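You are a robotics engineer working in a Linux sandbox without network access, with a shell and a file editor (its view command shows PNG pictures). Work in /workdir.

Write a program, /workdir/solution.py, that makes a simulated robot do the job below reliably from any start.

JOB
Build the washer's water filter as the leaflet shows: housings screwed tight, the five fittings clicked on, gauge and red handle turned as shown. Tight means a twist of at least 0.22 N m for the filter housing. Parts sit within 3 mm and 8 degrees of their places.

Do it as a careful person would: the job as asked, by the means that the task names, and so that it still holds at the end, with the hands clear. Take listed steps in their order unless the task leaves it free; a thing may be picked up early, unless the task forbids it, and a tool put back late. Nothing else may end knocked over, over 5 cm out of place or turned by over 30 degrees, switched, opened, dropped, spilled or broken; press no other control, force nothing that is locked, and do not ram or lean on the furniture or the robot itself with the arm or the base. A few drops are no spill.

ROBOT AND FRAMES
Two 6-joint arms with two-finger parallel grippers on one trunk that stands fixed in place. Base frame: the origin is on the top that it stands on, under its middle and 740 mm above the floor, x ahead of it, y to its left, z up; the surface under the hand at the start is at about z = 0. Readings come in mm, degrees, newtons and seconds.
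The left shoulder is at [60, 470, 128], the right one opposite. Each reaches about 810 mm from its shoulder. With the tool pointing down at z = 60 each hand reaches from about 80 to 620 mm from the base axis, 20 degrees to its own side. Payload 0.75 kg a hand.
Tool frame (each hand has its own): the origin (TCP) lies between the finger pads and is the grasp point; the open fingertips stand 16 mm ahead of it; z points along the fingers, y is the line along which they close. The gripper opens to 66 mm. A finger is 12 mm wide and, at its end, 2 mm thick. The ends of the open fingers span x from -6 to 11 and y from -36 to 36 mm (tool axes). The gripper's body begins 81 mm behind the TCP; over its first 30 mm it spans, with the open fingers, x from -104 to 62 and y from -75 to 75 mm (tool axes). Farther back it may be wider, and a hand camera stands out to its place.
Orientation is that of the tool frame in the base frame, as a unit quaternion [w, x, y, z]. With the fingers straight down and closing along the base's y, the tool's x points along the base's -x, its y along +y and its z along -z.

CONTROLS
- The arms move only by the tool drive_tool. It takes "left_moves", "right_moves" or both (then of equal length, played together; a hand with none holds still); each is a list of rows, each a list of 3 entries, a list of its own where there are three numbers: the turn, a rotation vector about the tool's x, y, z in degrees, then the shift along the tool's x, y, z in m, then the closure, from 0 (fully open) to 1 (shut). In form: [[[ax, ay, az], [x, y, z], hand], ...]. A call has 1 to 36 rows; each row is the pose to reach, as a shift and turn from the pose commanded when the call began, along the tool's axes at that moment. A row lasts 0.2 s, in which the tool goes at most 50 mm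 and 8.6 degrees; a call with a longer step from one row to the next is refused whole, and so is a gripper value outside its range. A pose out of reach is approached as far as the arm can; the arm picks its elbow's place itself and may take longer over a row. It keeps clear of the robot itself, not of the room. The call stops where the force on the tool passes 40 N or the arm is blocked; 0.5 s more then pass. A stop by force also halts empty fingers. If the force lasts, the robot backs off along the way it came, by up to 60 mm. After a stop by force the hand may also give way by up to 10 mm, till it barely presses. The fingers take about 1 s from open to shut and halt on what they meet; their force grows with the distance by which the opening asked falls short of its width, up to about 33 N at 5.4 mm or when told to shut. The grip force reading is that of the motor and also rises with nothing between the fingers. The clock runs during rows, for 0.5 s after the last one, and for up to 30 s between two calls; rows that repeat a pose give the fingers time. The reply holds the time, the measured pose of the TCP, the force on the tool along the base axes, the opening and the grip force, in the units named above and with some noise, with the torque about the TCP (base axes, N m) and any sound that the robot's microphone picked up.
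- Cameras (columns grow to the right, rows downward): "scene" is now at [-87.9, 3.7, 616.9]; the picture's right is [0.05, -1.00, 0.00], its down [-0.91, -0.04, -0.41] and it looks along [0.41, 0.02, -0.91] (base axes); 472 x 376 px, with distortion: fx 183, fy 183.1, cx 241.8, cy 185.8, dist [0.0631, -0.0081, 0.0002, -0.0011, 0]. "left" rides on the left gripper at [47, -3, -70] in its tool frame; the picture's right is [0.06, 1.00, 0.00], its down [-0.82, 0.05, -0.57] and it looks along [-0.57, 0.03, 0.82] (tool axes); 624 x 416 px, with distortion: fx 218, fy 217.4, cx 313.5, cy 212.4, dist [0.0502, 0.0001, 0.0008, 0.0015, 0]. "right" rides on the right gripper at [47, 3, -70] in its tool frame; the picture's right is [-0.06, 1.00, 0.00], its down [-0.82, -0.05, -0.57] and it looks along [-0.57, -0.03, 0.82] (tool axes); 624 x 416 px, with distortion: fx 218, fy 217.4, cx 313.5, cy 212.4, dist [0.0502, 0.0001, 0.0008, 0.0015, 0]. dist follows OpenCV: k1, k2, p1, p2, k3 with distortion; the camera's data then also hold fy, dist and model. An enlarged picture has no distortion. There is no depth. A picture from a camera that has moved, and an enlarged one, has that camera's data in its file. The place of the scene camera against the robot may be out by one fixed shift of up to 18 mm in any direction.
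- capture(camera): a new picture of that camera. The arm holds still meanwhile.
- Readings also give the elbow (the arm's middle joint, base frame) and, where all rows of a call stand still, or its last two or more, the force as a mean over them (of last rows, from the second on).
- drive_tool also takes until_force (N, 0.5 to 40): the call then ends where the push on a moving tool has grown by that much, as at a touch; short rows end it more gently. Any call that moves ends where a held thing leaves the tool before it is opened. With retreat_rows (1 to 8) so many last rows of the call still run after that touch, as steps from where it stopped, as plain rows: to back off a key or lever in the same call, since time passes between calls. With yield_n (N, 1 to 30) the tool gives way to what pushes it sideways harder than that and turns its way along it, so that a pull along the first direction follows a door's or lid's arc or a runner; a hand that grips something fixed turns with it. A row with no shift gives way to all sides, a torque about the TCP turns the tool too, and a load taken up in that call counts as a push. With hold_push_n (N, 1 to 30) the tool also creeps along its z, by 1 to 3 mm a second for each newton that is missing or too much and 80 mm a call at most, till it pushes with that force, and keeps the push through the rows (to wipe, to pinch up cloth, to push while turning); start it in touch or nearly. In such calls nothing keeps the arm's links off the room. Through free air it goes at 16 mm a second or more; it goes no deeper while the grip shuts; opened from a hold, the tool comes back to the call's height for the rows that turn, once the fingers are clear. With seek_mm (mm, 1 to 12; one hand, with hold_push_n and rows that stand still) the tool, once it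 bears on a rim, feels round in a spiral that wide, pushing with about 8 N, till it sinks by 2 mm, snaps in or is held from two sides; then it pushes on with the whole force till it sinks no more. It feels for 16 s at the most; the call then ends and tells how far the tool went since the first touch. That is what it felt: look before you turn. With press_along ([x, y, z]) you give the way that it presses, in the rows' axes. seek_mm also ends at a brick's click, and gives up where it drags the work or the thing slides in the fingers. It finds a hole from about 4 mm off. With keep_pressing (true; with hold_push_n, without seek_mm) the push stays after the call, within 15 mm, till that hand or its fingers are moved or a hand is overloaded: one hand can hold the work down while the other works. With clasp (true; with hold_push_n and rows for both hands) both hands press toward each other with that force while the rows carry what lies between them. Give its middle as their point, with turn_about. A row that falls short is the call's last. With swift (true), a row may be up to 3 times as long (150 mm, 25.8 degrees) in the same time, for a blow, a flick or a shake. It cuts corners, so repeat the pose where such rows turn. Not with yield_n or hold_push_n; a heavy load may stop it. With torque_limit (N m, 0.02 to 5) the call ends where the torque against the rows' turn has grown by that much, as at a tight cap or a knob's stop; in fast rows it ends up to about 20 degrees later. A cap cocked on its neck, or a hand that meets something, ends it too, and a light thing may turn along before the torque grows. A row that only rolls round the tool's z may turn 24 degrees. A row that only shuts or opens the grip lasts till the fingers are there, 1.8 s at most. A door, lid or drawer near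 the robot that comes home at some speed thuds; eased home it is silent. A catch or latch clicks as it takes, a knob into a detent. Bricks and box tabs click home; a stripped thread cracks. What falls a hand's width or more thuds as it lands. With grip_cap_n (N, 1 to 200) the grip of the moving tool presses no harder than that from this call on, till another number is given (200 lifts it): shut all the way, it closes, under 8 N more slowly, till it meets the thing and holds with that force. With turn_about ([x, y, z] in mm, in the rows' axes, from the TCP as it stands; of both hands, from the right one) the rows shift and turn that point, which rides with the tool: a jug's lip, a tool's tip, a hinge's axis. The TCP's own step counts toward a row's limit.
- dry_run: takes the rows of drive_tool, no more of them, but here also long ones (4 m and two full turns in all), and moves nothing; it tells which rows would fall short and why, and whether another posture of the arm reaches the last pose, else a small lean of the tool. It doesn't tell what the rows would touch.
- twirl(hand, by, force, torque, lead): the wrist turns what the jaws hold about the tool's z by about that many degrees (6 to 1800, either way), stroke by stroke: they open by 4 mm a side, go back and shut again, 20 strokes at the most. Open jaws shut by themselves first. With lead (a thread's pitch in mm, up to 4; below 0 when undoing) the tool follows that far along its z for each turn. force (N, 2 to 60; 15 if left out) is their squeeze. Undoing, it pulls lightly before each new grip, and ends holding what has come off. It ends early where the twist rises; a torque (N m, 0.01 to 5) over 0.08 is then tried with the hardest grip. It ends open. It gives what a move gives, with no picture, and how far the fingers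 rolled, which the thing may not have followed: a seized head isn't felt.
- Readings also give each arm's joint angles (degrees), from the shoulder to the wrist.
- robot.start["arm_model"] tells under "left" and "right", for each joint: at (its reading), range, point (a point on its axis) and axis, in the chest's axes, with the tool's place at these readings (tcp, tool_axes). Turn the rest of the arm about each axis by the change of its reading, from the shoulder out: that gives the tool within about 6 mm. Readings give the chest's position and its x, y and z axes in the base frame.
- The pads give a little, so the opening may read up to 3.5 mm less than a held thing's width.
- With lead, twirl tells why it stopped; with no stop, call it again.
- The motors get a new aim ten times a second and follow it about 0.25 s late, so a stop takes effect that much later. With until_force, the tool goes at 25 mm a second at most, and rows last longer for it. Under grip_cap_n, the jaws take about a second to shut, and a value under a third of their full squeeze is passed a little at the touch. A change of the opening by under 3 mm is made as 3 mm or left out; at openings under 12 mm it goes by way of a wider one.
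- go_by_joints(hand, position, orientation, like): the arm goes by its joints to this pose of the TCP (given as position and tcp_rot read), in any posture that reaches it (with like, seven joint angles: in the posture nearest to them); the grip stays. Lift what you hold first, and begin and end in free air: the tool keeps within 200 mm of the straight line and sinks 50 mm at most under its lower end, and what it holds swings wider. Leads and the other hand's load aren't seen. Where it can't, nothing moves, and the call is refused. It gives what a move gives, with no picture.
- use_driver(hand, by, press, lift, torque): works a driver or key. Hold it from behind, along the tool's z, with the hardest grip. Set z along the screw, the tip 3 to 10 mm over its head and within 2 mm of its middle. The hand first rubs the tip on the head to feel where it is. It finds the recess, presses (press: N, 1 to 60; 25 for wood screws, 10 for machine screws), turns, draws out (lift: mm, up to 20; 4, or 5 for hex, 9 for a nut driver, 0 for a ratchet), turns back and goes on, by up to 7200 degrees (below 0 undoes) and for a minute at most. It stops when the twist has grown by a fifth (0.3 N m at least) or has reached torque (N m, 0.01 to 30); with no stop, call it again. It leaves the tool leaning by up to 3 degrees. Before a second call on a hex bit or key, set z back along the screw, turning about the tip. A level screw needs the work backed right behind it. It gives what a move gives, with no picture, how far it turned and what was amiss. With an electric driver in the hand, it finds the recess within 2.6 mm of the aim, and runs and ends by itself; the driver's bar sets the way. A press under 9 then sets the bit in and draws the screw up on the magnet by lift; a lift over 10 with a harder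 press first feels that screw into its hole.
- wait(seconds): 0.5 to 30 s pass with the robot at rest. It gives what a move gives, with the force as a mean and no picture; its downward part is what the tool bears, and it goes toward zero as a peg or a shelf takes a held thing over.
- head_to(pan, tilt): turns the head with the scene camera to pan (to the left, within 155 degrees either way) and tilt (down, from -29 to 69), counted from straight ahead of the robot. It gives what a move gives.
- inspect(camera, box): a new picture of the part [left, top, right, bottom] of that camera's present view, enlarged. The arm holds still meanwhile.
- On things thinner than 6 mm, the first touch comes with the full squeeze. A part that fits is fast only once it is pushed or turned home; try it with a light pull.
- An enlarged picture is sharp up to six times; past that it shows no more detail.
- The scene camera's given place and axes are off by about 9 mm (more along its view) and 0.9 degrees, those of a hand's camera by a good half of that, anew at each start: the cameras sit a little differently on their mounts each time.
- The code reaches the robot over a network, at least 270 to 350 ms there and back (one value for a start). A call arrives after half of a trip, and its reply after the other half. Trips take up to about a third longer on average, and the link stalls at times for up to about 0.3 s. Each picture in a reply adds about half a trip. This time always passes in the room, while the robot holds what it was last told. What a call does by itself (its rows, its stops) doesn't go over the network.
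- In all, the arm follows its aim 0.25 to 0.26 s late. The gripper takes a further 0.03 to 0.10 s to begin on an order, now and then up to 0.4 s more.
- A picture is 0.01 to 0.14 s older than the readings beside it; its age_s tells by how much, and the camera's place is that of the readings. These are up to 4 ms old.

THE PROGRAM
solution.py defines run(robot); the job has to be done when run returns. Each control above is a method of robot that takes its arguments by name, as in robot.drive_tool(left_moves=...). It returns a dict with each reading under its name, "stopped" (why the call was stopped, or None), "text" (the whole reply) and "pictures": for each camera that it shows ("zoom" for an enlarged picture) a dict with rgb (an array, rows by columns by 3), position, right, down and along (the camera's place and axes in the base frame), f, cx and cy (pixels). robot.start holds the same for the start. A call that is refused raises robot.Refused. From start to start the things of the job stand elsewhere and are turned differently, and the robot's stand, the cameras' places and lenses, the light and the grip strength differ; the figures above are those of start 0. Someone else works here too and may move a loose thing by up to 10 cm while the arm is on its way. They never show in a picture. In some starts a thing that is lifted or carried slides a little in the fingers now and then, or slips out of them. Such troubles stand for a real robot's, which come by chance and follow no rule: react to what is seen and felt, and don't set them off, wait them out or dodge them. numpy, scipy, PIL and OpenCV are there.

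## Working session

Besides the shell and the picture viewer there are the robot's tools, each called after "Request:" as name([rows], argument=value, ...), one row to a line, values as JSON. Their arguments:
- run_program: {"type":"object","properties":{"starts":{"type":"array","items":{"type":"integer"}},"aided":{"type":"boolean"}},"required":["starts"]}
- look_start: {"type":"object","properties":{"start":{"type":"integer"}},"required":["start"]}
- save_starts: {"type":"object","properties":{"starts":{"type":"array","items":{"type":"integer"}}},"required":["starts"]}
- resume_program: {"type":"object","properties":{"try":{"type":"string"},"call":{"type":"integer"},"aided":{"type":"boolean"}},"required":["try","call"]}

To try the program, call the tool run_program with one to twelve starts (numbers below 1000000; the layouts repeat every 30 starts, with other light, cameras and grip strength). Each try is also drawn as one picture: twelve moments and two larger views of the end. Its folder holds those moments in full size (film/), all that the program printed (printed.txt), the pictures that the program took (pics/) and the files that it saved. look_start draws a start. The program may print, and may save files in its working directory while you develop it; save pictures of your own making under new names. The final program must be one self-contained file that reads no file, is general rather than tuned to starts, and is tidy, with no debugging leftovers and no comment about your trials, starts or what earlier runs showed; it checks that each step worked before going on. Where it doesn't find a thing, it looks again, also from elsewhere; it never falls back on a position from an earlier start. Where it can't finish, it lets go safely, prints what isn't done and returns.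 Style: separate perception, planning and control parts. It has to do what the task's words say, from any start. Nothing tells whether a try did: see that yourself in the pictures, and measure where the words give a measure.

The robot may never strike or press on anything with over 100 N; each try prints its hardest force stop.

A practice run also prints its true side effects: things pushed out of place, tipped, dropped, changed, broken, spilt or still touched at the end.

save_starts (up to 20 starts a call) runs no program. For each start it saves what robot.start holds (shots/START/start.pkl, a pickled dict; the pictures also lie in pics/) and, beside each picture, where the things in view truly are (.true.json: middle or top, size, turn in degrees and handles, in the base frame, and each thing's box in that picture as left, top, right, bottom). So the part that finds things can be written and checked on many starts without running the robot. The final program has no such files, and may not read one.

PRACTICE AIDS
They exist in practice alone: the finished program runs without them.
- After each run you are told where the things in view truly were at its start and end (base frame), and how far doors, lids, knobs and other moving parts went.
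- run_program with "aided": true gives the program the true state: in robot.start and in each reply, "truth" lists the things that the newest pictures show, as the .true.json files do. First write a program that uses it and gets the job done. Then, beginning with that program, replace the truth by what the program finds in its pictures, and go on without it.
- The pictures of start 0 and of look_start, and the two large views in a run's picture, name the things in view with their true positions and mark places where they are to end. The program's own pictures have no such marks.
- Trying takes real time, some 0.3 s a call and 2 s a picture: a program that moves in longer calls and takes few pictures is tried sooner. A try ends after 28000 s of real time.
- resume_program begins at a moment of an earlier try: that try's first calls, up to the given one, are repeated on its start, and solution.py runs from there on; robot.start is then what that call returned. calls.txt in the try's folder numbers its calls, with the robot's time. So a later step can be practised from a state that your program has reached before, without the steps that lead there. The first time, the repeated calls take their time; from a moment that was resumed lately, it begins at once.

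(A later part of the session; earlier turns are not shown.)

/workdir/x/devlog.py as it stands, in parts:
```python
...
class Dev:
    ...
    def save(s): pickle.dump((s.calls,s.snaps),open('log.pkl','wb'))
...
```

Request:
run_program(starts=[20,21,22,23,24,25,26,27,28,29], aided=false)

```text
start 20: the program ran to its end; ended at 1940 s after 1306 calls; force stops 0; side effects: none; picture: runs/025_start20/film.png
truly, at the start (base frame, mm): filter manifold middle [305.0, -50.0, 34.0], turned -90.0 degrees; sealing collar middle [442.0, -62.0, 5.0], turned 46.0 degrees; sediment cartridge middle [20.0, -304.0, 46.0], turned -14.0 degrees; sealing collar middle [441.0, 59.0, 5.0], turned 90.0 degrees; carbon cartridge middle [466.0, -184.0, 46.0], turned -75.0 degrees; sealing collar middle [506.0, 179.0, 5.0], turned 171.0 degrees; resin cartridge middle [313.0, -315.0, 46.0], turned 154.0 degrees; filter housing middle [429.0, 297.0, 27.0], turned -40.0 degrees; filter housing middle [314.0, 207.0, 27.0], turned -115.0 degrees; filter housing middle [85.0, 278.0, 27.0], turned -84.0 degrees; inlet coupling middle [395.0, -327.0, 13.0], turned 31.0 degrees; outlet coupling middle [512.0, -370.0, 13.0], turned -7.0 degrees; valve handle middle [290.0, -390.0, 12.0], turned -23.0 degrees; bleed cap middle [322.0, -506.0, 10.0], turned -171.0 degrees; pressure gauge middle [184.0, -93.0, 17.0], turned 114.0 degrees; filter leaflet middle [662.0, -23.0, 133.0], turned -87.0 degrees
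truly, at the end (base frame, mm): filter manifold middle [305.0, -50.0, 34.0], turned -90.0 degrees; sealing collar middle [333.0, -50.0, 38.0], turned 33.0 degrees; sediment cartridge middle [332.0, 39.0, 80.0], turned -26.0 degrees; sealing collar middle [333.0, 38.0, 39.0], turned 74.0 degrees; carbon cartridge middle [333.0, -51.0, 80.0], turned -45.0 degrees; sealing collar middle [334.0, -138.0, 39.0], turned 89.0 degrees; resin cartridge middle [332.0, -139.0, 80.0], turned 170.0 degrees; filter housing middle [333.0, -50.0, 89.0], turned 3.0 degrees; filter housing middle [333.0, 38.0, 89.0], turned 25.0 degrees; filter housing middle [333.0, -138.0, 89.0], turned -89.0 degrees; inlet coupling middle [269.0, 88.0, 59.0], turned -45.0 degrees; outlet coupling middle [269.0, -188.0, 59.0], turned 75.0 degrees; valve handle middle [269.0, 16.0, 53.0], turned 88.0 degrees; bleed cap middle [269.0, -50.0, 48.0], turned -96.0 degrees; pressure gauge middle [269.0, -116.0, 55.0], turned -90.0 degrees
The water filter is built.

start 21: the program ran to its end; ended at 1759 s after 1082 calls; force stops 0; side effects: none; picture: runs/025_start21/film.png
truly, at the start (base frame, mm): filter manifold middle [353.0, -12.0, 34.0], turned 102.0 degrees; sealing collar middle [413.0, 224.0, 5.0], turned 109.0 degrees; sediment cartridge middle [266.0, -259.0, 46.0], turned 141.0 degrees; sealing collar middle [65.0, 188.0, 5.0], turned 24.0 degrees; carbon cartridge middle [341.0, -301.0, 46.0], turned 44.0 degrees; sealing collar middle [212.0, 434.0, 5.0], turned -77.0 degrees; resin cartridge middle [84.0, -95.0, 46.0], turned -75.0 degrees; filter housing middle [349.0, 359.0, 27.0], turned 10.0 degrees; filter housing middle [294.0, 239.0, 27.0],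 turned -98.0 degrees; filter housing middle [533.0, 280.0, 27.0], turned -8.0 degrees; inlet coupling middle [449.0, -385.0, 13.0], turned -94.0 degrees; outlet coupling middle [321.0, -372.0, 13.0], turned -136.0 degrees; valve handle middle [94.0, -303.0, 12.0], turned -21.0 degrees; bleed cap middle [119.0, -176.0, 10.0], turned 53.0 degrees; pressure gauge middle [186.0, -146.0, 17.0], turned 128.0 degrees; filter leaflet middle [687.0, -49.0, 133.0], turned -84.0 degrees
truly, at the end (base frame, mm): filter manifold middle [351.0, -13.0, 34.0], turned 102.0 degrees; sealing collar middle [342.0, -105.0, 39.0], turned 64.0 degrees; sediment cartridge middle [341.0, -106.0, 81.0], turned 135.0 degrees; sealing collar middle [324.0, -19.0, 39.0], turned 64.0 degrees; carbon cartridge middle [323.0, -20.0, 82.0], turned 72.0 degrees; sealing collar middle [305.0, 67.0, 39.0], turned -159.0 degrees; resin cartridge middle [304.0, 68.0, 81.0], turned 174.0 degrees; filter housing middle [305.0, 67.0, 89.0], turned 69.0 degrees; filter housing middle [342.0, -105.0, 89.0], turned 129.0 degrees; filter housing middle [324.0, -19.0, 89.0], turned -83.0 degrees; inlet coupling middle [415.0, -140.0, 59.0], turned -15.0 degrees; outlet coupling middle [357.0, 130.0, 59.0], turned -107.0 degrees; valve handle middle [400.0, -70.0, 53.0], turned 103.0 degrees; bleed cap middle [386.0, -5.0, 48.0], turned 169.0 degrees; pressure gauge middle [372.0, 59.0, 55.0], turned 102.0 degrees
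The water filter is built.

start 22: the program ran to its end; ended at 1810 s after 1225 calls; force stops 0; side effects: none; picture: runs/025_start22/film.png
truly, at the start (base frame, mm): filter manifold middle [243.0, -102.0, 34.0], turned 77.0 degrees; sealing collar middle [466.0, 39.0, 5.0], turned -163.0 degrees; sediment cartridge middle [414.0, -425.0, 46.0], turned 111.0 degrees; sealing collar middle [414.0, 176.0, 5.0], turned -73.0 degrees; carbon cartridge middle [171.0, -368.0, 46.0], turned 28.0 degrees; sealing collar middle [145.0, 140.0, 5.0], turned -33.0 degrees; resin cartridge middle [609.0, -323.0, 46.0], turned 99.0 degrees; filter housing middle [487.0, -87.0, 27.0], turned 90.0 degrees; filter housing middle [179.0, 303.0, 27.0], turned 114.0 degrees; filter housing middle [300.0, 240.0, 27.0], turned 16.0 degrees; inlet coupling middle [403.0, -118.0, 13.0], turned -142.0 degrees; outlet coupling middle [267.0, -425.0, 13.0], turned -76.0 degrees; valve handle middle [334.0, -334.0, 12.0], turned -67.0 degrees; bleed cap middle [379.0, -57.0, 10.0], turned 53.0 degrees; pressure gauge middle [481.0, -294.0, 17.0], turned -19.0 degrees; filter leaflet middle [685.0, -51.0, 133.0], turned -91.0 degrees
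truly, at the end (base frame, mm): filter manifold middle [243.0, -103.0, 34.0], turned 77.0 degrees; sealing collar middle [215.0, -97.0, 39.0], turned -106.0 degrees; sediment cartridge middle [195.0, -183.0, 80.0], turned 165.0 degrees; sealing collar middle [236.0, -11.0, 39.0], turned -101.0 degrees; carbon cartridge middle [215.0, -97.0, 80.0], turned 15.0 degrees; sealing collar middle [196.0, -182.0, 39.0], turned 14.0 degrees; resin cartridge middle [236.0, -11.0, 80.0], turned -89.0 degrees; filter housing middle [196.0, -182.0, 89.0], turned 151.0 degrees; filter housing middle [236.0, -11.0, 89.0], turned 25.0 degrees; filter housing middle [216.0, -96.0, 89.0], turned 104.0 degrees; inlet coupling middle [247.0, -245.0, 59.0], turned 99.0 degrees; outlet coupling middle [309.0, 24.0, 59.0], turned -43.0 degrees; valve handle middle [263.0, -175.0, 53.0], turned -104.0 degrees; bleed cap middle [278.0, -111.0, 48.0], turned 114.0 degrees; pressure gauge middle [293.0, -46.0, 55.0], turned 77.0 degrees
The water filter is built.

start 23: the program ran to its end; ended at 1862 s after 1213 calls; force stops 0; side effects: none; picture: runs/025_start23/film.png
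truly, at the start (base frame, mm): filter manifold middle [303.0, -57.0, 34.0], turned -89.0 degrees; sealing collar middle [490.0, 101.0, 5.0], turned -93.0 degrees; sediment cartridge middle [424.0, -512.0, 46.0], turned 94.0 degrees; sealing collar middle [100.0, 286.0, 5.0], turned -115.0 degrees; carbon cartridge middle [485.0, -359.0, 46.0], turned -51.0 degrees; sealing collar middle [353.0, 363.0, 5.0], turned -156.0 degrees; resin cartridge middle [397.0, -363.0, 46.0], turned -10.0 degrees; filter housing middle [512.0, -147.0, 27.0], turned 77.0 degrees; filter housing middle [452.0, 257.0, 27.0], turned 174.0 degrees; filter housing middle [189.0, 183.0, 27.0], turned 38.0 degrees; inlet coupling middle [101.0, -132.0, 13.0], turned -177.0 degrees; outlet coupling middle [428.0, -133.0, 13.0], turned -4.0 degrees; valve handle middle [417.0, -225.0, 12.0], turned -65.0 degrees; bleed cap middle [302.0, -409.0, 10.0], turned -117.0 degrees; pressure gauge middle [310.0, -276.0, 17.0], turned 93.0 degrees; filter leaflet middle [691.0, -65.0, 133.0], turned -88.0 degrees
truly, at the end (base frame, mm): filter manifold middle [303.0, -56.0, 34.0], turned -89.0 degrees; sediment cartridge middle [330.0, 33.0, 80.0], turned 109.0 degrees; carbon cartridge middle [331.0, -57.0, 81.0], turned -6.0 degrees; sealing collar middle [332.0, -143.0, 39.0], turned 144.0 degrees; resin cartridge middle [332.0, -144.0, 80.0], turned 21.0 degrees; filter housing middle [331.0, -56.0, 89.0], turned -84.0 degrees; filter housing middle [332.0, -144.0, 89.0], turned 87.0 degrees; filter housing middle [330.0, 32.0, 89.0], turned -60.0 degrees; inlet coupling middle [265.0, 81.0, 59.0], turned 103.0 degrees; outlet coupling middle [269.0, -195.0, 60.0], turned 121.0 degrees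; valve handle middle [266.0, 9.0, 53.0], turned -88.0 degrees; bleed cap middle [267.0, -57.0, 48.0], turned -72.0 degrees; pressure gauge middle [268.0, -123.0, 55.0], turned -90.0 degrees
housing: the housing is not where it was
The water filter is built.

start 24: the program ran to its end; ended at 2188 s after 1746 calls; force stops 0; side effects: none; picture: runs/025_start24/film.png
truly, at the start (base frame, mm): filter manifold middle [211.0, -10.0, 34.0], turned -108.0 degrees; sealing collar middle [523.0, 290.0, 5.0], turned -46.0 degrees; sediment cartridge middle [236.0, -288.0, 46.0], turned -180.0 degrees; sealing collar middle [14.0, 267.0, 5.0], turned -176.0 degrees; carbon cartridge middle [365.0, 44.0, 46.0], turned 7.0 degrees; sealing collar middle [409.0, 133.0, 5.0], turned 126.0 degrees; resin cartridge middle [348.0, -237.0, 46.0], turned 16.0 degrees; filter housing middle [435.0, 12.0, 27.0], turned -101.0 degrees; filter housing middle [245.0, 336.0, 27.0], turned 37.0 degrees; filter housing middle [410.0, 279.0, 27.0], turned 142.0 degrees; inlet coupling middle [295.0, -419.0, 13.0], turned 173.0 degrees; outlet coupling middle [454.0, -103.0, 13.0], turned -131.0 degrees; valve handle middle [174.0, -254.0, 12.0], turned 160.0 degrees; bleed cap middle [438.0, -231.0, 10.0], turned 44.0 degrees; pressure gauge middle [232.0, -360.0, 17.0], turned -170.0 degrees; filter leaflet middle [628.0, -66.0, 133.0], turned -79.0 degrees
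truly, at the end (base frame, mm): filter manifold middle [211.0, -11.0, 34.0], turned -108.0 degrees; sealing collar middle [210.0, -103.0, 39.0], turned -50.0 degrees; sediment cartridge middle [266.0, 63.0, 80.0], turned 117.0 degrees; sealing collar middle [237.0, -20.0, 39.0], turned -152.0 degrees; carbon cartridge middle [238.0, -20.0, 80.0], turned 8.0 degrees; sealing collar middle [266.0, 64.0, 39.0], turned 108.0 degrees; resin cartridge middle [210.0, -104.0, 80.0], turned 39.0 degrees; filter housing middle [266.0, 64.0, 89.0], turned 93.0 degrees; filter housing middle [211.0, -104.0, 89.0], turned 144.0 degrees; filter housing middle [238.0, -20.0, 89.0], turned 99.0 degrees; inlet coupling middle [220.0, 131.0, 59.0], turned -127.0 degrees; outlet coupling middle [134.0, -131.0, 59.0], turned 119.0 degrees; valve handle middle [198.0, 63.0, 53.0], turned -108.0 degrees; bleed cap middle [177.0, 0.0, 48.0], turned 70.0 degrees; pressure gauge middle [157.0, -63.0, 55.0], turned -108.0 degrees
inlet coupling: the inlet coupling is not where it was
The water filter is built.

start 25: the program ran to its end; ended at 1882 s after 1349 calls; force stops 0; side effects: none; picture: runs/025_start25/film.png
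truly, at the start (base frame, mm): filter manifold middle [304.0, 133.0, 34.0], turned -90.0 degrees; sealing collar middle [152.0, 249.0, 5.0], turned -6.0 degrees; sediment cartridge middle [467.0, 169.0, 46.0], turned 128.0 degrees; sealing collar middle [481.0, 379.0, 5.0], turned 2.0 degrees; carbon cartridge middle [377.0, -117.0, 46.0], turned -92.0 degrees; sealing collar middle [405.0, 500.0, 5.0], turned 13.0 degrees; resin cartridge middle [465.0, -256.0, 46.0], turned -99.0 degrees; filter housing middle [453.0, 54.0, 27.0], turned -159.0 degrees; filter housing middle [503.0, 238.0, 27.0], turned 1.0 degrees; filter housing middle [213.0, 545.0, 27.0], turned 77.0 degrees; inlet coupling middle [476.0, -126.0, 13.0], turned -9.0 degrees; outlet coupling middle [208.0, -179.0, 13.0], turned 19.0 degrees; valve handle middle [174.0, 96.0, 12.0], turned -164.0 degrees; bleed cap middle [105.0, -35.0, 10.0], turned 85.0 degrees; pressure gauge middle [98.0, -259.0, 17.0], turned -6.0 degrees
truly, at the end (base frame, mm): filter manifold middle [304.0, 134.0, 34.0], turned -90.0 degrees; sealing collar middle [331.0, 222.0, 39.0], turned 22.0 degrees; sediment cartridge middle [332.0, 223.0, 80.0], turned 129.0 degrees; sealing collar middle [331.0, 134.0, 39.0], turned -28.0 degrees; carbon cartridge middle [332.0, 135.0, 80.0], turned -30.0 degrees; sealing collar middle [331.0, 46.0, 39.0], turned -46.0 degrees; resin cartridge middle [333.0, 47.0, 80.0], turned -21.0 degrees; filter housing middle [332.0, 222.0, 89.0], turned 58.0 degrees; filter housing middle [332.0, 134.0, 89.0], turned 88.0 degrees; filter housing middle [332.0, 46.0, 89.0], turned -59.0 degrees; inlet coupling middle [267.0, 272.0, 59.0], turned 6.0 degrees; outlet coupling middle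 [268.0, -4.0, 59.0], turned 177.0 degrees; valve handle middle [268.0, 200.0, 53.0], turned -89.0 degrees; bleed cap middle [268.0, 134.0, 48.0], turned 103.0 degrees; pressure gauge middle [268.0, 68.0, 55.0], turned -90.0 degrees
bleed cap: a pose was out of reach
bleed cap: a pose was out of reach
The water filter is built.

start 26: the program ran to its end; ended at 1725 s after 1187 calls; force stops 0; side effects: none; picture: runs/025_start26/film.png
truly, at the start (base frame, mm): filter manifold middle [235.0, -56.0, 34.0], turned 135.0 degrees; sealing collar middle [151.0, 158.0, 5.0], turned 87.0 degrees; sediment cartridge middle [410.0, -280.0, 46.0], turned -133.0 degrees; sealing collar middle [139.0, 269.0, 5.0], turned 18.0 degrees; carbon cartridge middle [458.0, -351.0, 46.0], turned -76.0 degrees; sealing collar middle [449.0, 194.0, 5.0], turned 47.0 degrees; resin cartridge middle [468.0, -410.0, 46.0], turned 17.0 degrees; filter housing middle [331.0, 294.0, 27.0], turned -137.0 degrees; filter housing middle [544.0, 307.0, 27.0], turned -18.0 degrees; filter housing middle [486.0, 25.0, 27.0], turned -31.0 degrees; inlet coupling middle [340.0, -258.0, 13.0], turned -108.0 degrees; outlet coupling middle [476.0, -176.0, 13.0], turned 69.0 degrees; valve handle middle [373.0, -492.0, 12.0], turned -24.0 degrees; bleed cap middle [227.0, -317.0, 10.0], turned -47.0 degrees; pressure gauge middle [133.0, -276.0, 17.0], turned 141.0 degrees
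truly, at the end (base frame, mm): filter manifold middle [231.0, -52.0, 34.0], turned 135.0 degrees; sealing collar middle [272.0, -134.0, 39.0], turned 112.0 degrees; sediment cartridge middle [273.0, -134.0, 80.0], turned -105.0 degrees; sealing collar middle [211.0, -73.0, 39.0], turned -22.0 degrees; carbon cartridge middle [211.0, -73.0, 80.0], turned -91.0 degrees; sealing collar middle [150.0, -10.0, 39.0], turned -3.0 degrees; resin cartridge middle [150.0, -10.0, 80.0], turned 77.0 degrees; filter housing middle [211.0, -72.0, 89.0], turned 118.0 degrees; filter housing middle [149.0, -9.0, 89.0], turned -3.0 degrees; filter housing middle [273.0, -135.0, 89.0], turned 147.0 degrees; inlet coupling middle [354.0, -125.0, 59.0], turned 153.0 degrees; outlet coupling middle [160.0, 71.0, 59.0], turned -93.0 degrees; valve handle middle [303.0, -74.0, 53.0], turned 139.0 degrees; bleed cap middle [257.0, -27.0, 48.0], turned -32.0 degrees; pressure gauge middle [210.0, 20.0, 55.0], turned 135.0 degrees
The water filter is built.

start 27: the program ran to its end; ended at 1838 s after 1294 calls; force stops 0; side effects: none; picture: runs/025_start27/film.png
truly, at the start (base frame, mm): filter manifold middle [223.0, 1.0, 34.0], turned -90.0 degrees; sealing collar middle [19.0, 110.0, 5.0], turned -83.0 degrees; sediment cartridge middle [465.0, -41.0, 46.0], turned 128.0 degrees; sealing collar middle [243.0, 340.0, 5.0], turned 136.0 degrees; carbon cartridge middle [68.0, -311.0, 46.0], turned 137.0 degrees; sealing collar middle [243.0, 249.0, 5.0], turned 116.0 degrees; resin cartridge middle [284.0, -330.0, 46.0], turned -98.0 degrees; filter housing middle [456.0, 131.0, 27.0], turned -63.0 degrees; filter housing middle [359.0, 128.0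, 27.0], turned -90.0 degrees; filter housing middle [368.0, 316.0, 27.0], turned 121.0 degrees; inlet coupling middle [108.0, -233.0, 13.0], turned 21.0 degrees; outlet coupling middle [415.0, -454.0, 13.0], turned 132.0 degrees; valve handle middle [361.0, -151.0, 12.0], turned -138.0 degrees; bleed cap middle [340.0, -266.0, 10.0], turned -130.0 degrees; pressure gauge middle [343.0, -58.0, 17.0], turned 80.0 degrees; filter leaflet middle [621.0, -3.0, 133.0], turned -86.0 degrees
truly, at the end (base frame, mm): filter manifold middle [222.0, -1.0, 34.0], turned -90.0 degrees; sealing collar middle [250.0, -1.0, 39.0], turned -133.0 degrees; sediment cartridge middle [250.0, 88.0, 80.0], turned 127.0 degrees; sealing collar middle [250.0, -89.0, 39.0], turned 149.0 degrees; carbon cartridge middle [251.0, -1.0, 80.0], turned 90.0 degrees; sealing collar middle [251.0, 87.0, 39.0], turned 102.0 degrees; resin cartridge middle [250.0, -90.0, 81.0], turned -73.0 degrees; filter housing middle [250.0, -1.0, 89.0], turned 26.0 degrees; filter housing middle [251.0, 87.0, 89.0], turned 55.0 degrees; filter housing middle [250.0, -89.0, 89.0], turned 57.0 degrees; inlet coupling middle [187.0, 137.0, 59.0], turned -36.0 degrees; outlet coupling middle [186.0, -139.0, 59.0], turned 174.0 degrees; valve handle middle [187.0, 65.0, 53.0], turned 88.0 degrees; bleed cap middle [186.0, -1.0, 48.0], turned -146.0 degrees; pressure gauge middle [186.0, -67.0, 55.0], turned -90.0 degrees
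The water filter is built.

start 28: the program ran to its end; ended at 1793 s after 1228 calls; force stops 0; side effects: none; picture: runs/025_start28/film.png
truly, at the start (base frame, mm): filter manifold middle [291.0, 58.0, 34.0], turned -89.0 degrees; sealing collar middle [109.0, 266.0, 5.0], turned 9.0 degrees; sediment cartridge middle [449.0, 21.0, 46.0], turned 3.0 degrees; sealing collar middle [249.0, 294.0, 5.0], turned 159.0 degrees; carbon cartridge middle [469.0, -110.0, 46.0], turned -87.0 degrees; sealing collar middle [419.0, 336.0, 5.0], turned -18.0 degrees; resin cartridge middle [441.0, -209.0, 46.0], turned -75.0 degrees; filter housing middle [511.0, 332.0, 27.0], turned -94.0 degrees; filter housing middle [277.0, 463.0, 27.0], turned 79.0 degrees; filter housing middle [478.0, 110.0, 27.0], turned -74.0 degrees; inlet coupling middle [413.0, -59.0, 13.0], turned -14.0 degrees; outlet coupling middle [166.0, -132.0, 13.0], turned -101.0 degrees; valve handle middle [80.0, -222.0, 12.0], turned 26.0 degrees; bleed cap middle [119.0, 53.0, 10.0], turned -29.0 degrees; pressure gauge middle [278.0, -349.0, 17.0], turned -140.0 degrees; filter leaflet middle [671.0, -25.0, 133.0], turned -86.0 degrees
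truly, at the end (base frame, mm): filter manifold middle [291.0, 58.0, 34.0], turned -90.0 degrees; sealing collar middle [319.0, 58.0, 39.0], turned 40.0 degrees; sediment cartridge middle [318.0, 147.0, 80.0], turned 25.0 degrees; sealing collar middle [318.0, 146.0, 39.0], turned 164.0 degrees; carbon cartridge middle [319.0, 59.0, 80.0], turned -42.0 degrees; sealing collar middle [320.0, -30.0, 39.0], turned -32.0 degrees; resin cartridge middle [320.0, -31.0, 81.0], turned -45.0 degrees; filter housing middle [319.0, 58.0, 89.0], turned 73.0 degrees; filter housing middle [320.0, -30.0, 89.0], turned 88.0 degrees; filter housing middle [319.0, 146.0, 89.0], turned 87.0 degrees; inlet coupling middle [254.0, 196.0, 59.0], turned 2.0 degrees; outlet coupling middle [256.0, -80.0, 59.0], turned 137.0 degrees; valve handle middle [255.0, 124.0, 53.0], turned -90.0 degrees; bleed cap middle [255.0, 58.0, 48.0], turned -58.0 degrees; pressure gauge middle [255.0, -8.0, 55.0], turned -89.0 degrees
The water filter is built.

start 29: the program ran to its end; ended at 2168 s after 1817 calls; force stops 0; side effects: none; picture: runs/025_start29/film.png
truly, at the start (base frame, mm): filter manifold middle [256.0, -66.0, 34.0], turned 93.0 degrees; sealing collar middle [45.0, 247.0, 5.0], turned 85.0 degrees; sediment cartridge middle [228.0, -363.0, 46.0], turned 127.0 degrees; sealing collar middle [130.0, 234.0, 5.0], turned 117.0 degrees; carbon cartridge middle [159.0, -328.0, 46.0], turned 87.0 degrees; sealing collar middle [48.0, 340.0, 5.0], turned 139.0 degrees; resin cartridge middle [345.0, -501.0, 46.0], turned -88.0 degrees; filter housing middle [244.0, 179.0, 27.0], turned 65.0 degrees; filter housing middle [354.0, 186.0, 27.0], turned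 -77.0 degrees; filter housing middle [269.0, 370.0, 27.0], turned -40.0 degrees; inlet coupling middle [90.0, -65.0, 13.0], turned 155.0 degrees; outlet coupling middle [290.0, -322.0, 13.0], turned 75.0 degrees; valve handle middle [46.0, -135.0, 12.0], turned 35.0 degrees; bleed cap middle [100.0, -324.0, 10.0], turned -69.0 degrees; pressure gauge middle [-27.0, -214.0, 17.0], turned 64.0 degrees; filter leaflet middle [498.0, -97.0, 133.0], turned -90.0 degrees
truly, at the end (base frame, mm): filter manifold middle [258.0, -66.0, 34.0], turned 94.0 degrees; sediment cartridge middle [235.0, -157.0, 81.0], turned 173.0 degrees; sealing collar middle [237.0, -156.0, 39.0], turned 148.0 degrees; carbon cartridge middle [229.0, -69.0, 81.0], turned 90.0 degrees; sealing collar middle [223.0, 19.0, 39.0], turned 15.0 degrees; resin cartridge middle [223.0, 19.0, 80.0], turned -25.0 degrees; filter housing middle [230.0, -68.0, 89.0], turned 151.0 degrees; filter housing middle [236.0, -156.0, 89.0], turned 14.0 degrees; filter housing middle [223.0, 20.0, 89.0], turned 177.0 degrees; inlet coupling middle [303.0, -201.0, 59.0], turned -169.0 degrees; outlet coupling middle [283.0, 74.0, 59.0], turned 34.0 degrees; valve handle middle [298.0, -129.0, 53.0], turned 96.0 degrees; bleed cap middle [293.0, -63.0, 48.0], turned -126.0 degrees; pressure gauge middle [289.0, 2.0, 55.0], turned 95.0 degrees
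The water filter is built.
```

```bash
cd /workdir && cmp solution.py v/final_a.py && echo same; ls runs/025_start23 runs/025_start23/film; cat runs/025_start2[345]/printed.txt; head -3 runs/025_start23/calls.txt; ls runs/025_start23/pics | wc -l; ls runs/025_start23/pics | tail -6
```

```text
same
runs/025_start23:
calls.txt
film
film.png
pics
printed.txt
solution.py

runs/025_start23/film:
00_0s.png
01_60s.png
02_118s.png
03_189s.png
04_296s.png
05_455s.png
06_696s.png
07_864s.png
08_1064s.png
09_1260s.png
10_1555s.png
11_1862s.png
housing: the housing is not where it was
The water filter is built.
inlet coupling: the inlet coupling is not where it was
The water filter is built.
bleed cap: a pose was out of reach
bleed cap: a pose was out of reach
The water filter is built.
1 1.0 s go_by_joints
2 5.9 s drive_tool
3 6.9 s drive_tool
372
956_left.json
956_left.png
975_left.json
975_left.png
996_left.json
996_left.png
```

View /workdir/runs/025_start23/film.png

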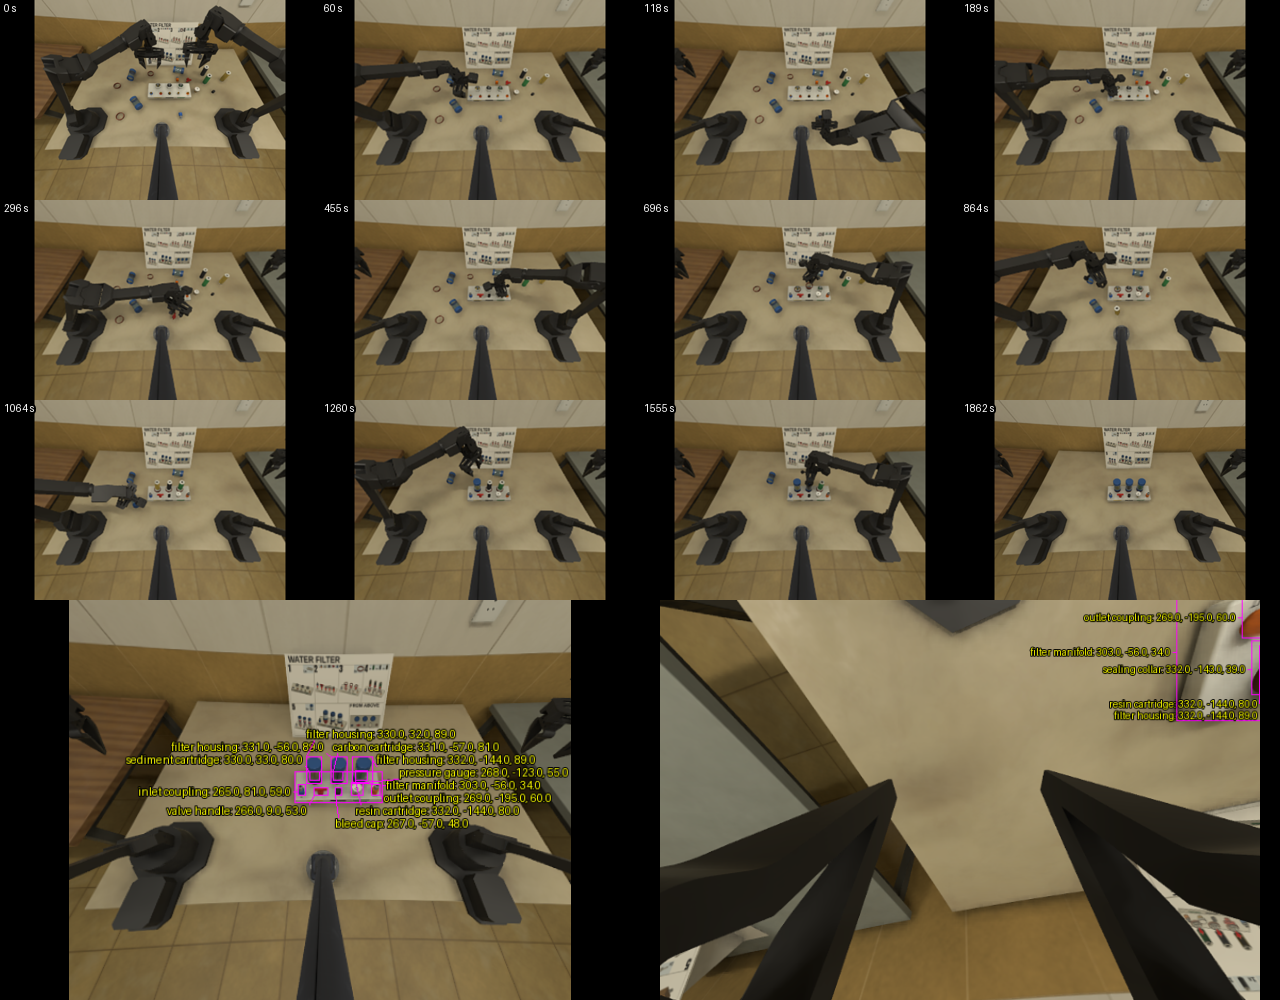

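```bash
cd /workdir && cat > finalcheck.py <<'E'
# end places as reported by run_program, typed in: manifold (x,y,yaw), then parts (x,y,z[,yaw])
import numpy as np,sys,json
SEAT=dict(sed=(-88,28,80.2),car=(0,28,80.2),res=(88,28,80.2),inl=(-138,-36,59.3),out=(138,-36,59.3),han=(-66,-36,53),cap=(0,-36,48),gau=(66,-36,55))
def check(n,m,col,hou,**parts):
    a=np.radians(m[2]);R=np.array([[np.cos(a),np.sin(a)],[-np.sin(a),np.cos(a)]])
    loc=lambda p:np.array([*R@(np.array(p[:2])-m[:2]),p[2]])
    e={k:np.linalg.norm(loc(p)-SEAT[k]) for k,p in parts.items()}
    for tag,ps,z in(('col',col,38.5),('hou',hou,89.2)):
        for i,p in enumerate(ps): e[tag+str(i)]=min(np.linalg.norm(loc(p)-(x,28,z)) for x in(-88,0,88))
    w=max(e,key=e.get)
    print(n,'parts',len(e),'worst %s %.1f mm'%(w,e[w]),'handle %+d gauge %+d deg'%((parts['han'][3]-m[2]+90)%180-90,(parts['gau'][3]-m[2]+180)%360-180))
if __name__=='__main__':
  check(20,(305,-50,-90),[(333,-50,38),(333,38,39),(334,-138,39)],[(333,-50,89),(333,38,89),(333,-138,89)],sed=(332,39,80),car=(333,-51,80),res=(332,-139,80),inl=(269,88,59),out=(269,-188,59),han=(269,16,53,88),cap=(269,-50,48),gau=(269,-116,55,-90))
  check(21,(351,-13,102),[(342,-105,39),(324,-19,39),(305,67,39)],[(305,67,89),(342,-105,89),(324,-19,89)],sed=(341,-106,81),car=(323,-20,82),res=(304,68,81),inl=(415,-140,59),out=(357,130,59),han=(400,-70,53,103),cap=(386,-5,48),gau=(372,59,55,102))
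  check(22,(243,-103,77),[(215,-97,39),(236,-11,39),(196,-182,39)],[(196,-182,89),(236,-11,89),(216,-96,89)],sed=(195,-183,80),car=(215,-97,80),res=(236,-11,80),inl=(247,-245,59),out=(309,24,59),han=(263,-175,53,-104),cap=(278,-111,48),gau=(293,-46,55,77))
  check(23,(303,-56,-89),[(332,-143,39)],[(331,-56,89),(332,-144,89),(330,32,89)],sed=(330,33,80),car=(331,-57,81),res=(332,-144,80),inl=(265,81,59),out=(269,-195,60),han=(266,9,53,-88),cap=(267,-57,48),gau=(268,-123,55,-90))
  check(24,(211,-11,-108),[(210,-103,39),(237,-20,39),(266,64,39)],[(266,64,89),(211,-104,89),(238,-20,89)],sed=(266,63,80),car=(238,-20,80),res=(210,-104,80),inl=(220,131,59),out=(134,-131,59),han=(198,63,53,-108),cap=(177,0,48),gau=(157,-63,55,-108))
  check(25,(304,134,-90),[(331,222,39),(331,134,39),(331,46,39)],[(332,222,89),(332,134,89),(332,46,89)],sed=(332,223,80),car=(332,135,80),res=(333,47,80),inl=(267,272,59),out=(268,-4,59),han=(268,200,53,-89),cap=(268,134,48),gau=(268,68,55,-90))
  check(26,(231,-52,135),[(272,-134,39),(211,-73,39),(150,-10,39)],[(211,-72,89),(149,-9,89),(273,-135,89)],sed=(273,-134,80),car=(211,-73,80),res=(150,-10,80),inl=(354,-125,59),out=(160,71,59),han=(303,-74,53,139),cap=(257,-27,48),gau=(210,20,55,135))
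  check(27,(222,-1,-90),[(250,-1,39),(250,-89,39),(251,87,39)],[(250,-1,89),(251,87,89),(250,-89,89)],sed=(250,88,80),car=(251,-1,80),res=(250,-90,81),inl=(187,137,59),out=(186,-139,59),han=(187,65,53,88),cap=(186,-1,48),gau=(186,-67,55,-90))
  check(28,(291,58,-90),[(319,58,39),(318,146,39),(320,-30,39)],[(319,58,89),(320,-30,89),(319,146,89)],sed=(318,147,80),car=(319,59,80),res=(320,-31,81),inl=(254,196,59),out=(256,-80,59),han=(255,124,53,-90),cap=(255,58,48),gau=(255,-8,55,-89))
  check(29,(258,-66,94),[(237,-156,39),(223,19,39)],[(230,-68,89),(236,-156,89),(223,20,89)],sed=(235,-157,81),car=(229,-69,81),res=(223,19,80),inl=(303,-201,59),out=(283,74,59),han=(298,-129,53,96),cap=(293,-63,48),gau=(289,2,55,95))
E
python3 finalcheck.py
python3 - <<'E'
import os
from PIL import Image,ImageDraw
tiles=[]
for s in (23,29):
    d=f'/workdir/runs/025_start{s}/pics/'
    fs=sorted((int(f.split('_')[0]),f) for f in os.listdir(d) if f.endswith('.png') and ('left' in f or 'right' in f))
    for i in (int(len(fs)*0.56),int(len(fs)*0.64),len(fs)-1):
        im=Image.open(d+fs[i][1]).convert('RGB');ImageDraw.Draw(im).text((5,5),f'{s} {fs[i][1]}',fill=(255,255,0));tiles.append(im)
W=Image.new('RGB',(624*3,416*2))
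for i,t in enumerate(tiles): W.paste(t,(624*(i%3),416*(i//3)))
W.save('/workdir/v/c025.png')
E
```

```text
20 parts 14 worst res 1.4 mm handle -2 gauge +0 deg
21 parts 14 worst car 2.2 mm handle +1 gauge +0 deg
22 parts 14 worst sed 1.1 mm handle -1 gauge +0 deg
23 parts 12 worst car 1.7 mm handle +1 gauge -1 deg
24 parts 14 worst sed 1.6 mm handle +0 gauge +0 deg
25 parts 14 worst res 1.4 mm handle +1 gauge +0 deg
26 parts 14 worst col0 1.5 mm handle +4 gauge +0 deg
27 parts 14 worst res 1.3 mm handle -2 gauge +0 deg
28 parts 14 worst res 1.6 mm handle +0 gauge +1 deg
29 parts 13 worst sed 1.9 mm handle +2 gauge +1 deg
```

View /workdir/v/c025.png

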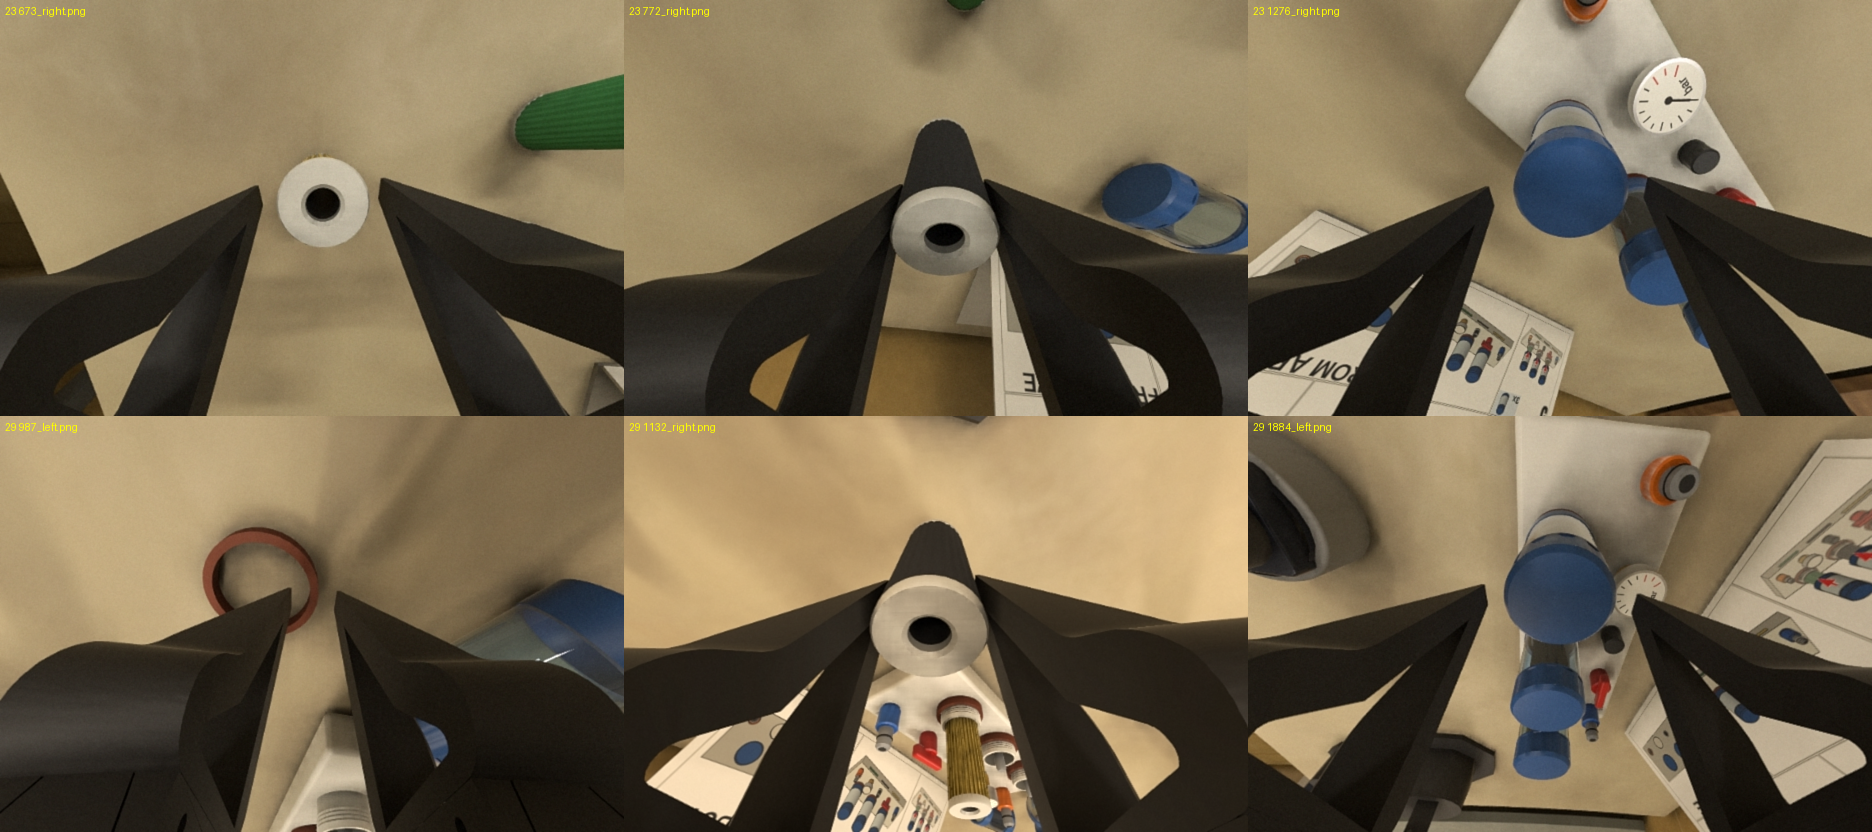

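```bash
cd /workdir && cat > strip.py <<'E'
# strip.py RUN from to out [cols scale]: contact sheet of the program's hand-camera pictures by file number
import os,sys
from PIL import Image,ImageDraw
run,a,b,out=sys.argv[1],int(sys.argv[2]),int(sys.argv[3]),sys.argv[4];cols=int(sys.argv[5]) if len(sys.argv)>5 else 5;sc=float(sys.argv[6]) if len(sys.argv)>6 else 0.55
d=f'/workdir/runs/{run}/pics/'
fs=[f for n,f in sorted((int(f.split('_')[0]),f) for f in os.listdir(d) if f.endswith('.png')) if a<=n<=b and ('left' in f or 'right' in f)]
w,h=int(624*sc),int(416*sc);W=Image.new('RGB',(w*cols,h*-(-len(fs)//cols)))
for i,f in enumerate(fs):
    im=Image.open(d+f).convert('RGB').resize((w,h),Image.LANCZOS);ImageDraw.Draw(im).text((4,4),f[:-4],fill=(255,255,0));W.paste(im,(w*(i%cols),h*(i//cols)))
W.save(out);print(len(fs))
E
python3 strip.py 025_start23 775 860 v/s23.png 4 0.65; python3 strip.py 025_start29 1133 1215 v/s29.png 4 0.65
```

```text
9
10
```

View /workdir/v/s23.png

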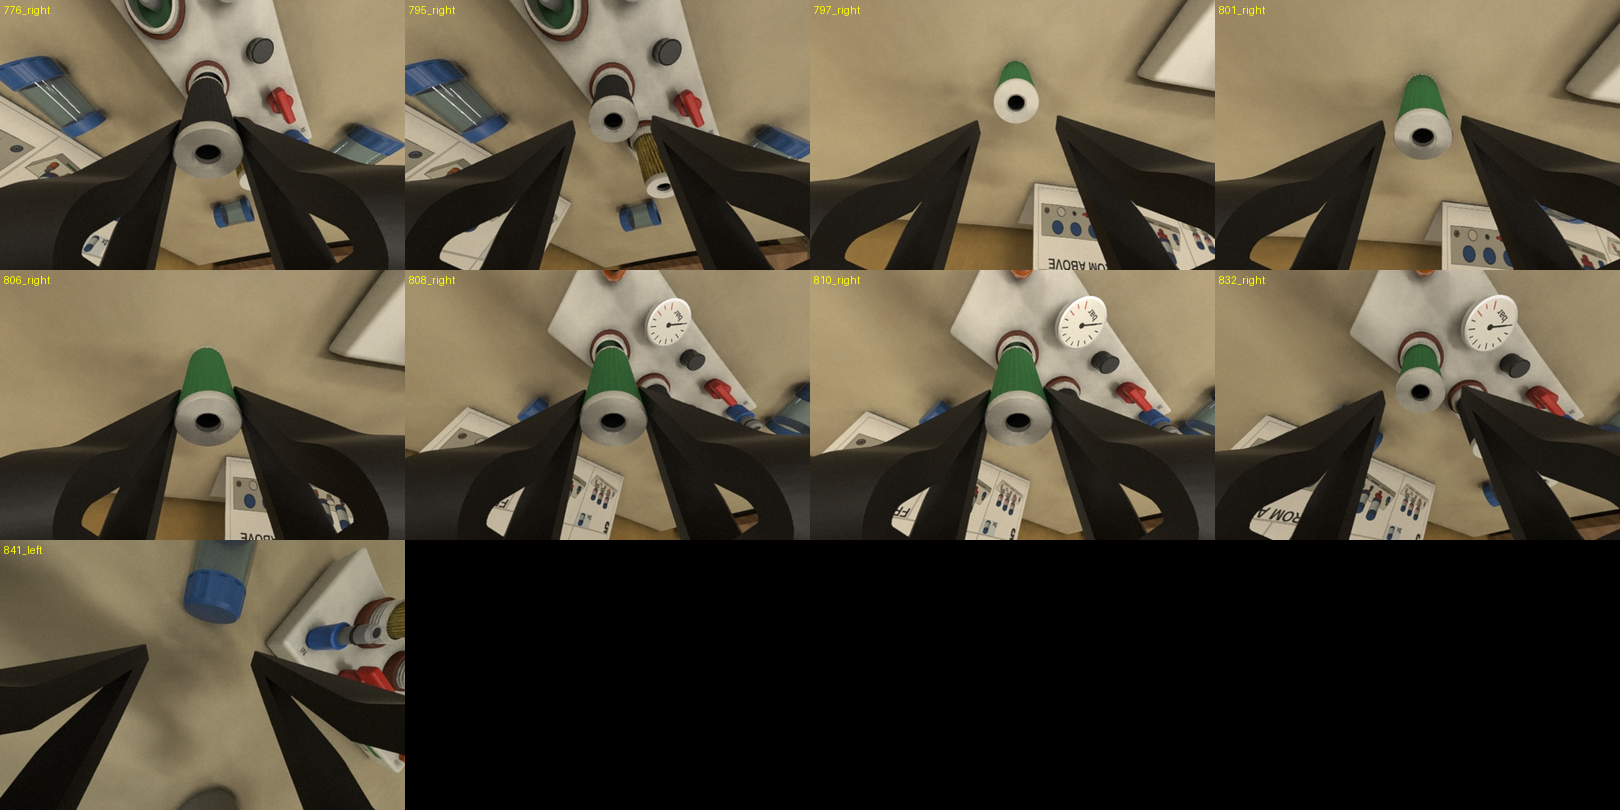

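View /workdir/v/s29.png

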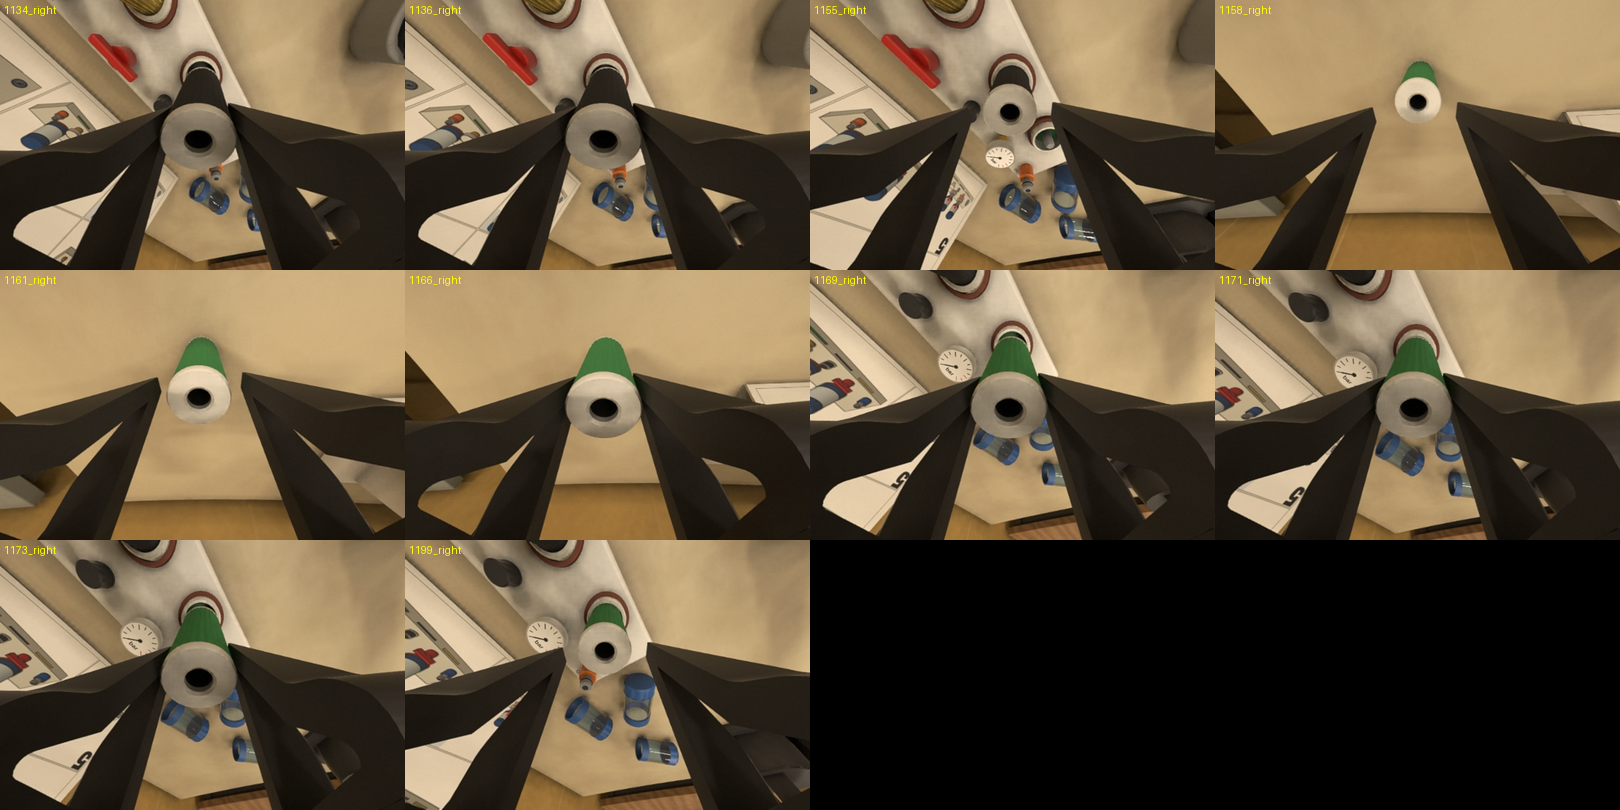

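```bash
cd /workdir && for s in 20 21 22 23 24 25 26 27 28 29; do echo -n "$s: "; ls runs/025_start$s/pics | grep -E "scene.png" | sort -n | tr '\n' ' '; echo; done; grep -n -v -E "drive_tool|capture|dry_run|inspect" runs/025_start25/calls.txt
```

```text
20: 000_scene.png 009_scene.png 
21: 000_scene.png 008_scene.png 
22: 000_scene.png 009_scene.png 
23: 000_scene.png 009_scene.png 846_scene.png 
24: 000_scene.png 008_scene.png 149_scene.png 
25: 000_scene.png 007_scene.png 399_scene.png 429_scene.png 
26: 000_scene.png 007_scene.png 
27: 000_scene.png 008_scene.png 
28: 000_scene.png 008_scene.png 
29: 000_scene.png 008_scene.png 
1:1 0.9 s go_by_joints
3:3 3.9 s go_by_joints
5:5 7.7 s head_to
359:359 415.8 s go_by_joints
388:388 453.0 s go_by_joints
```

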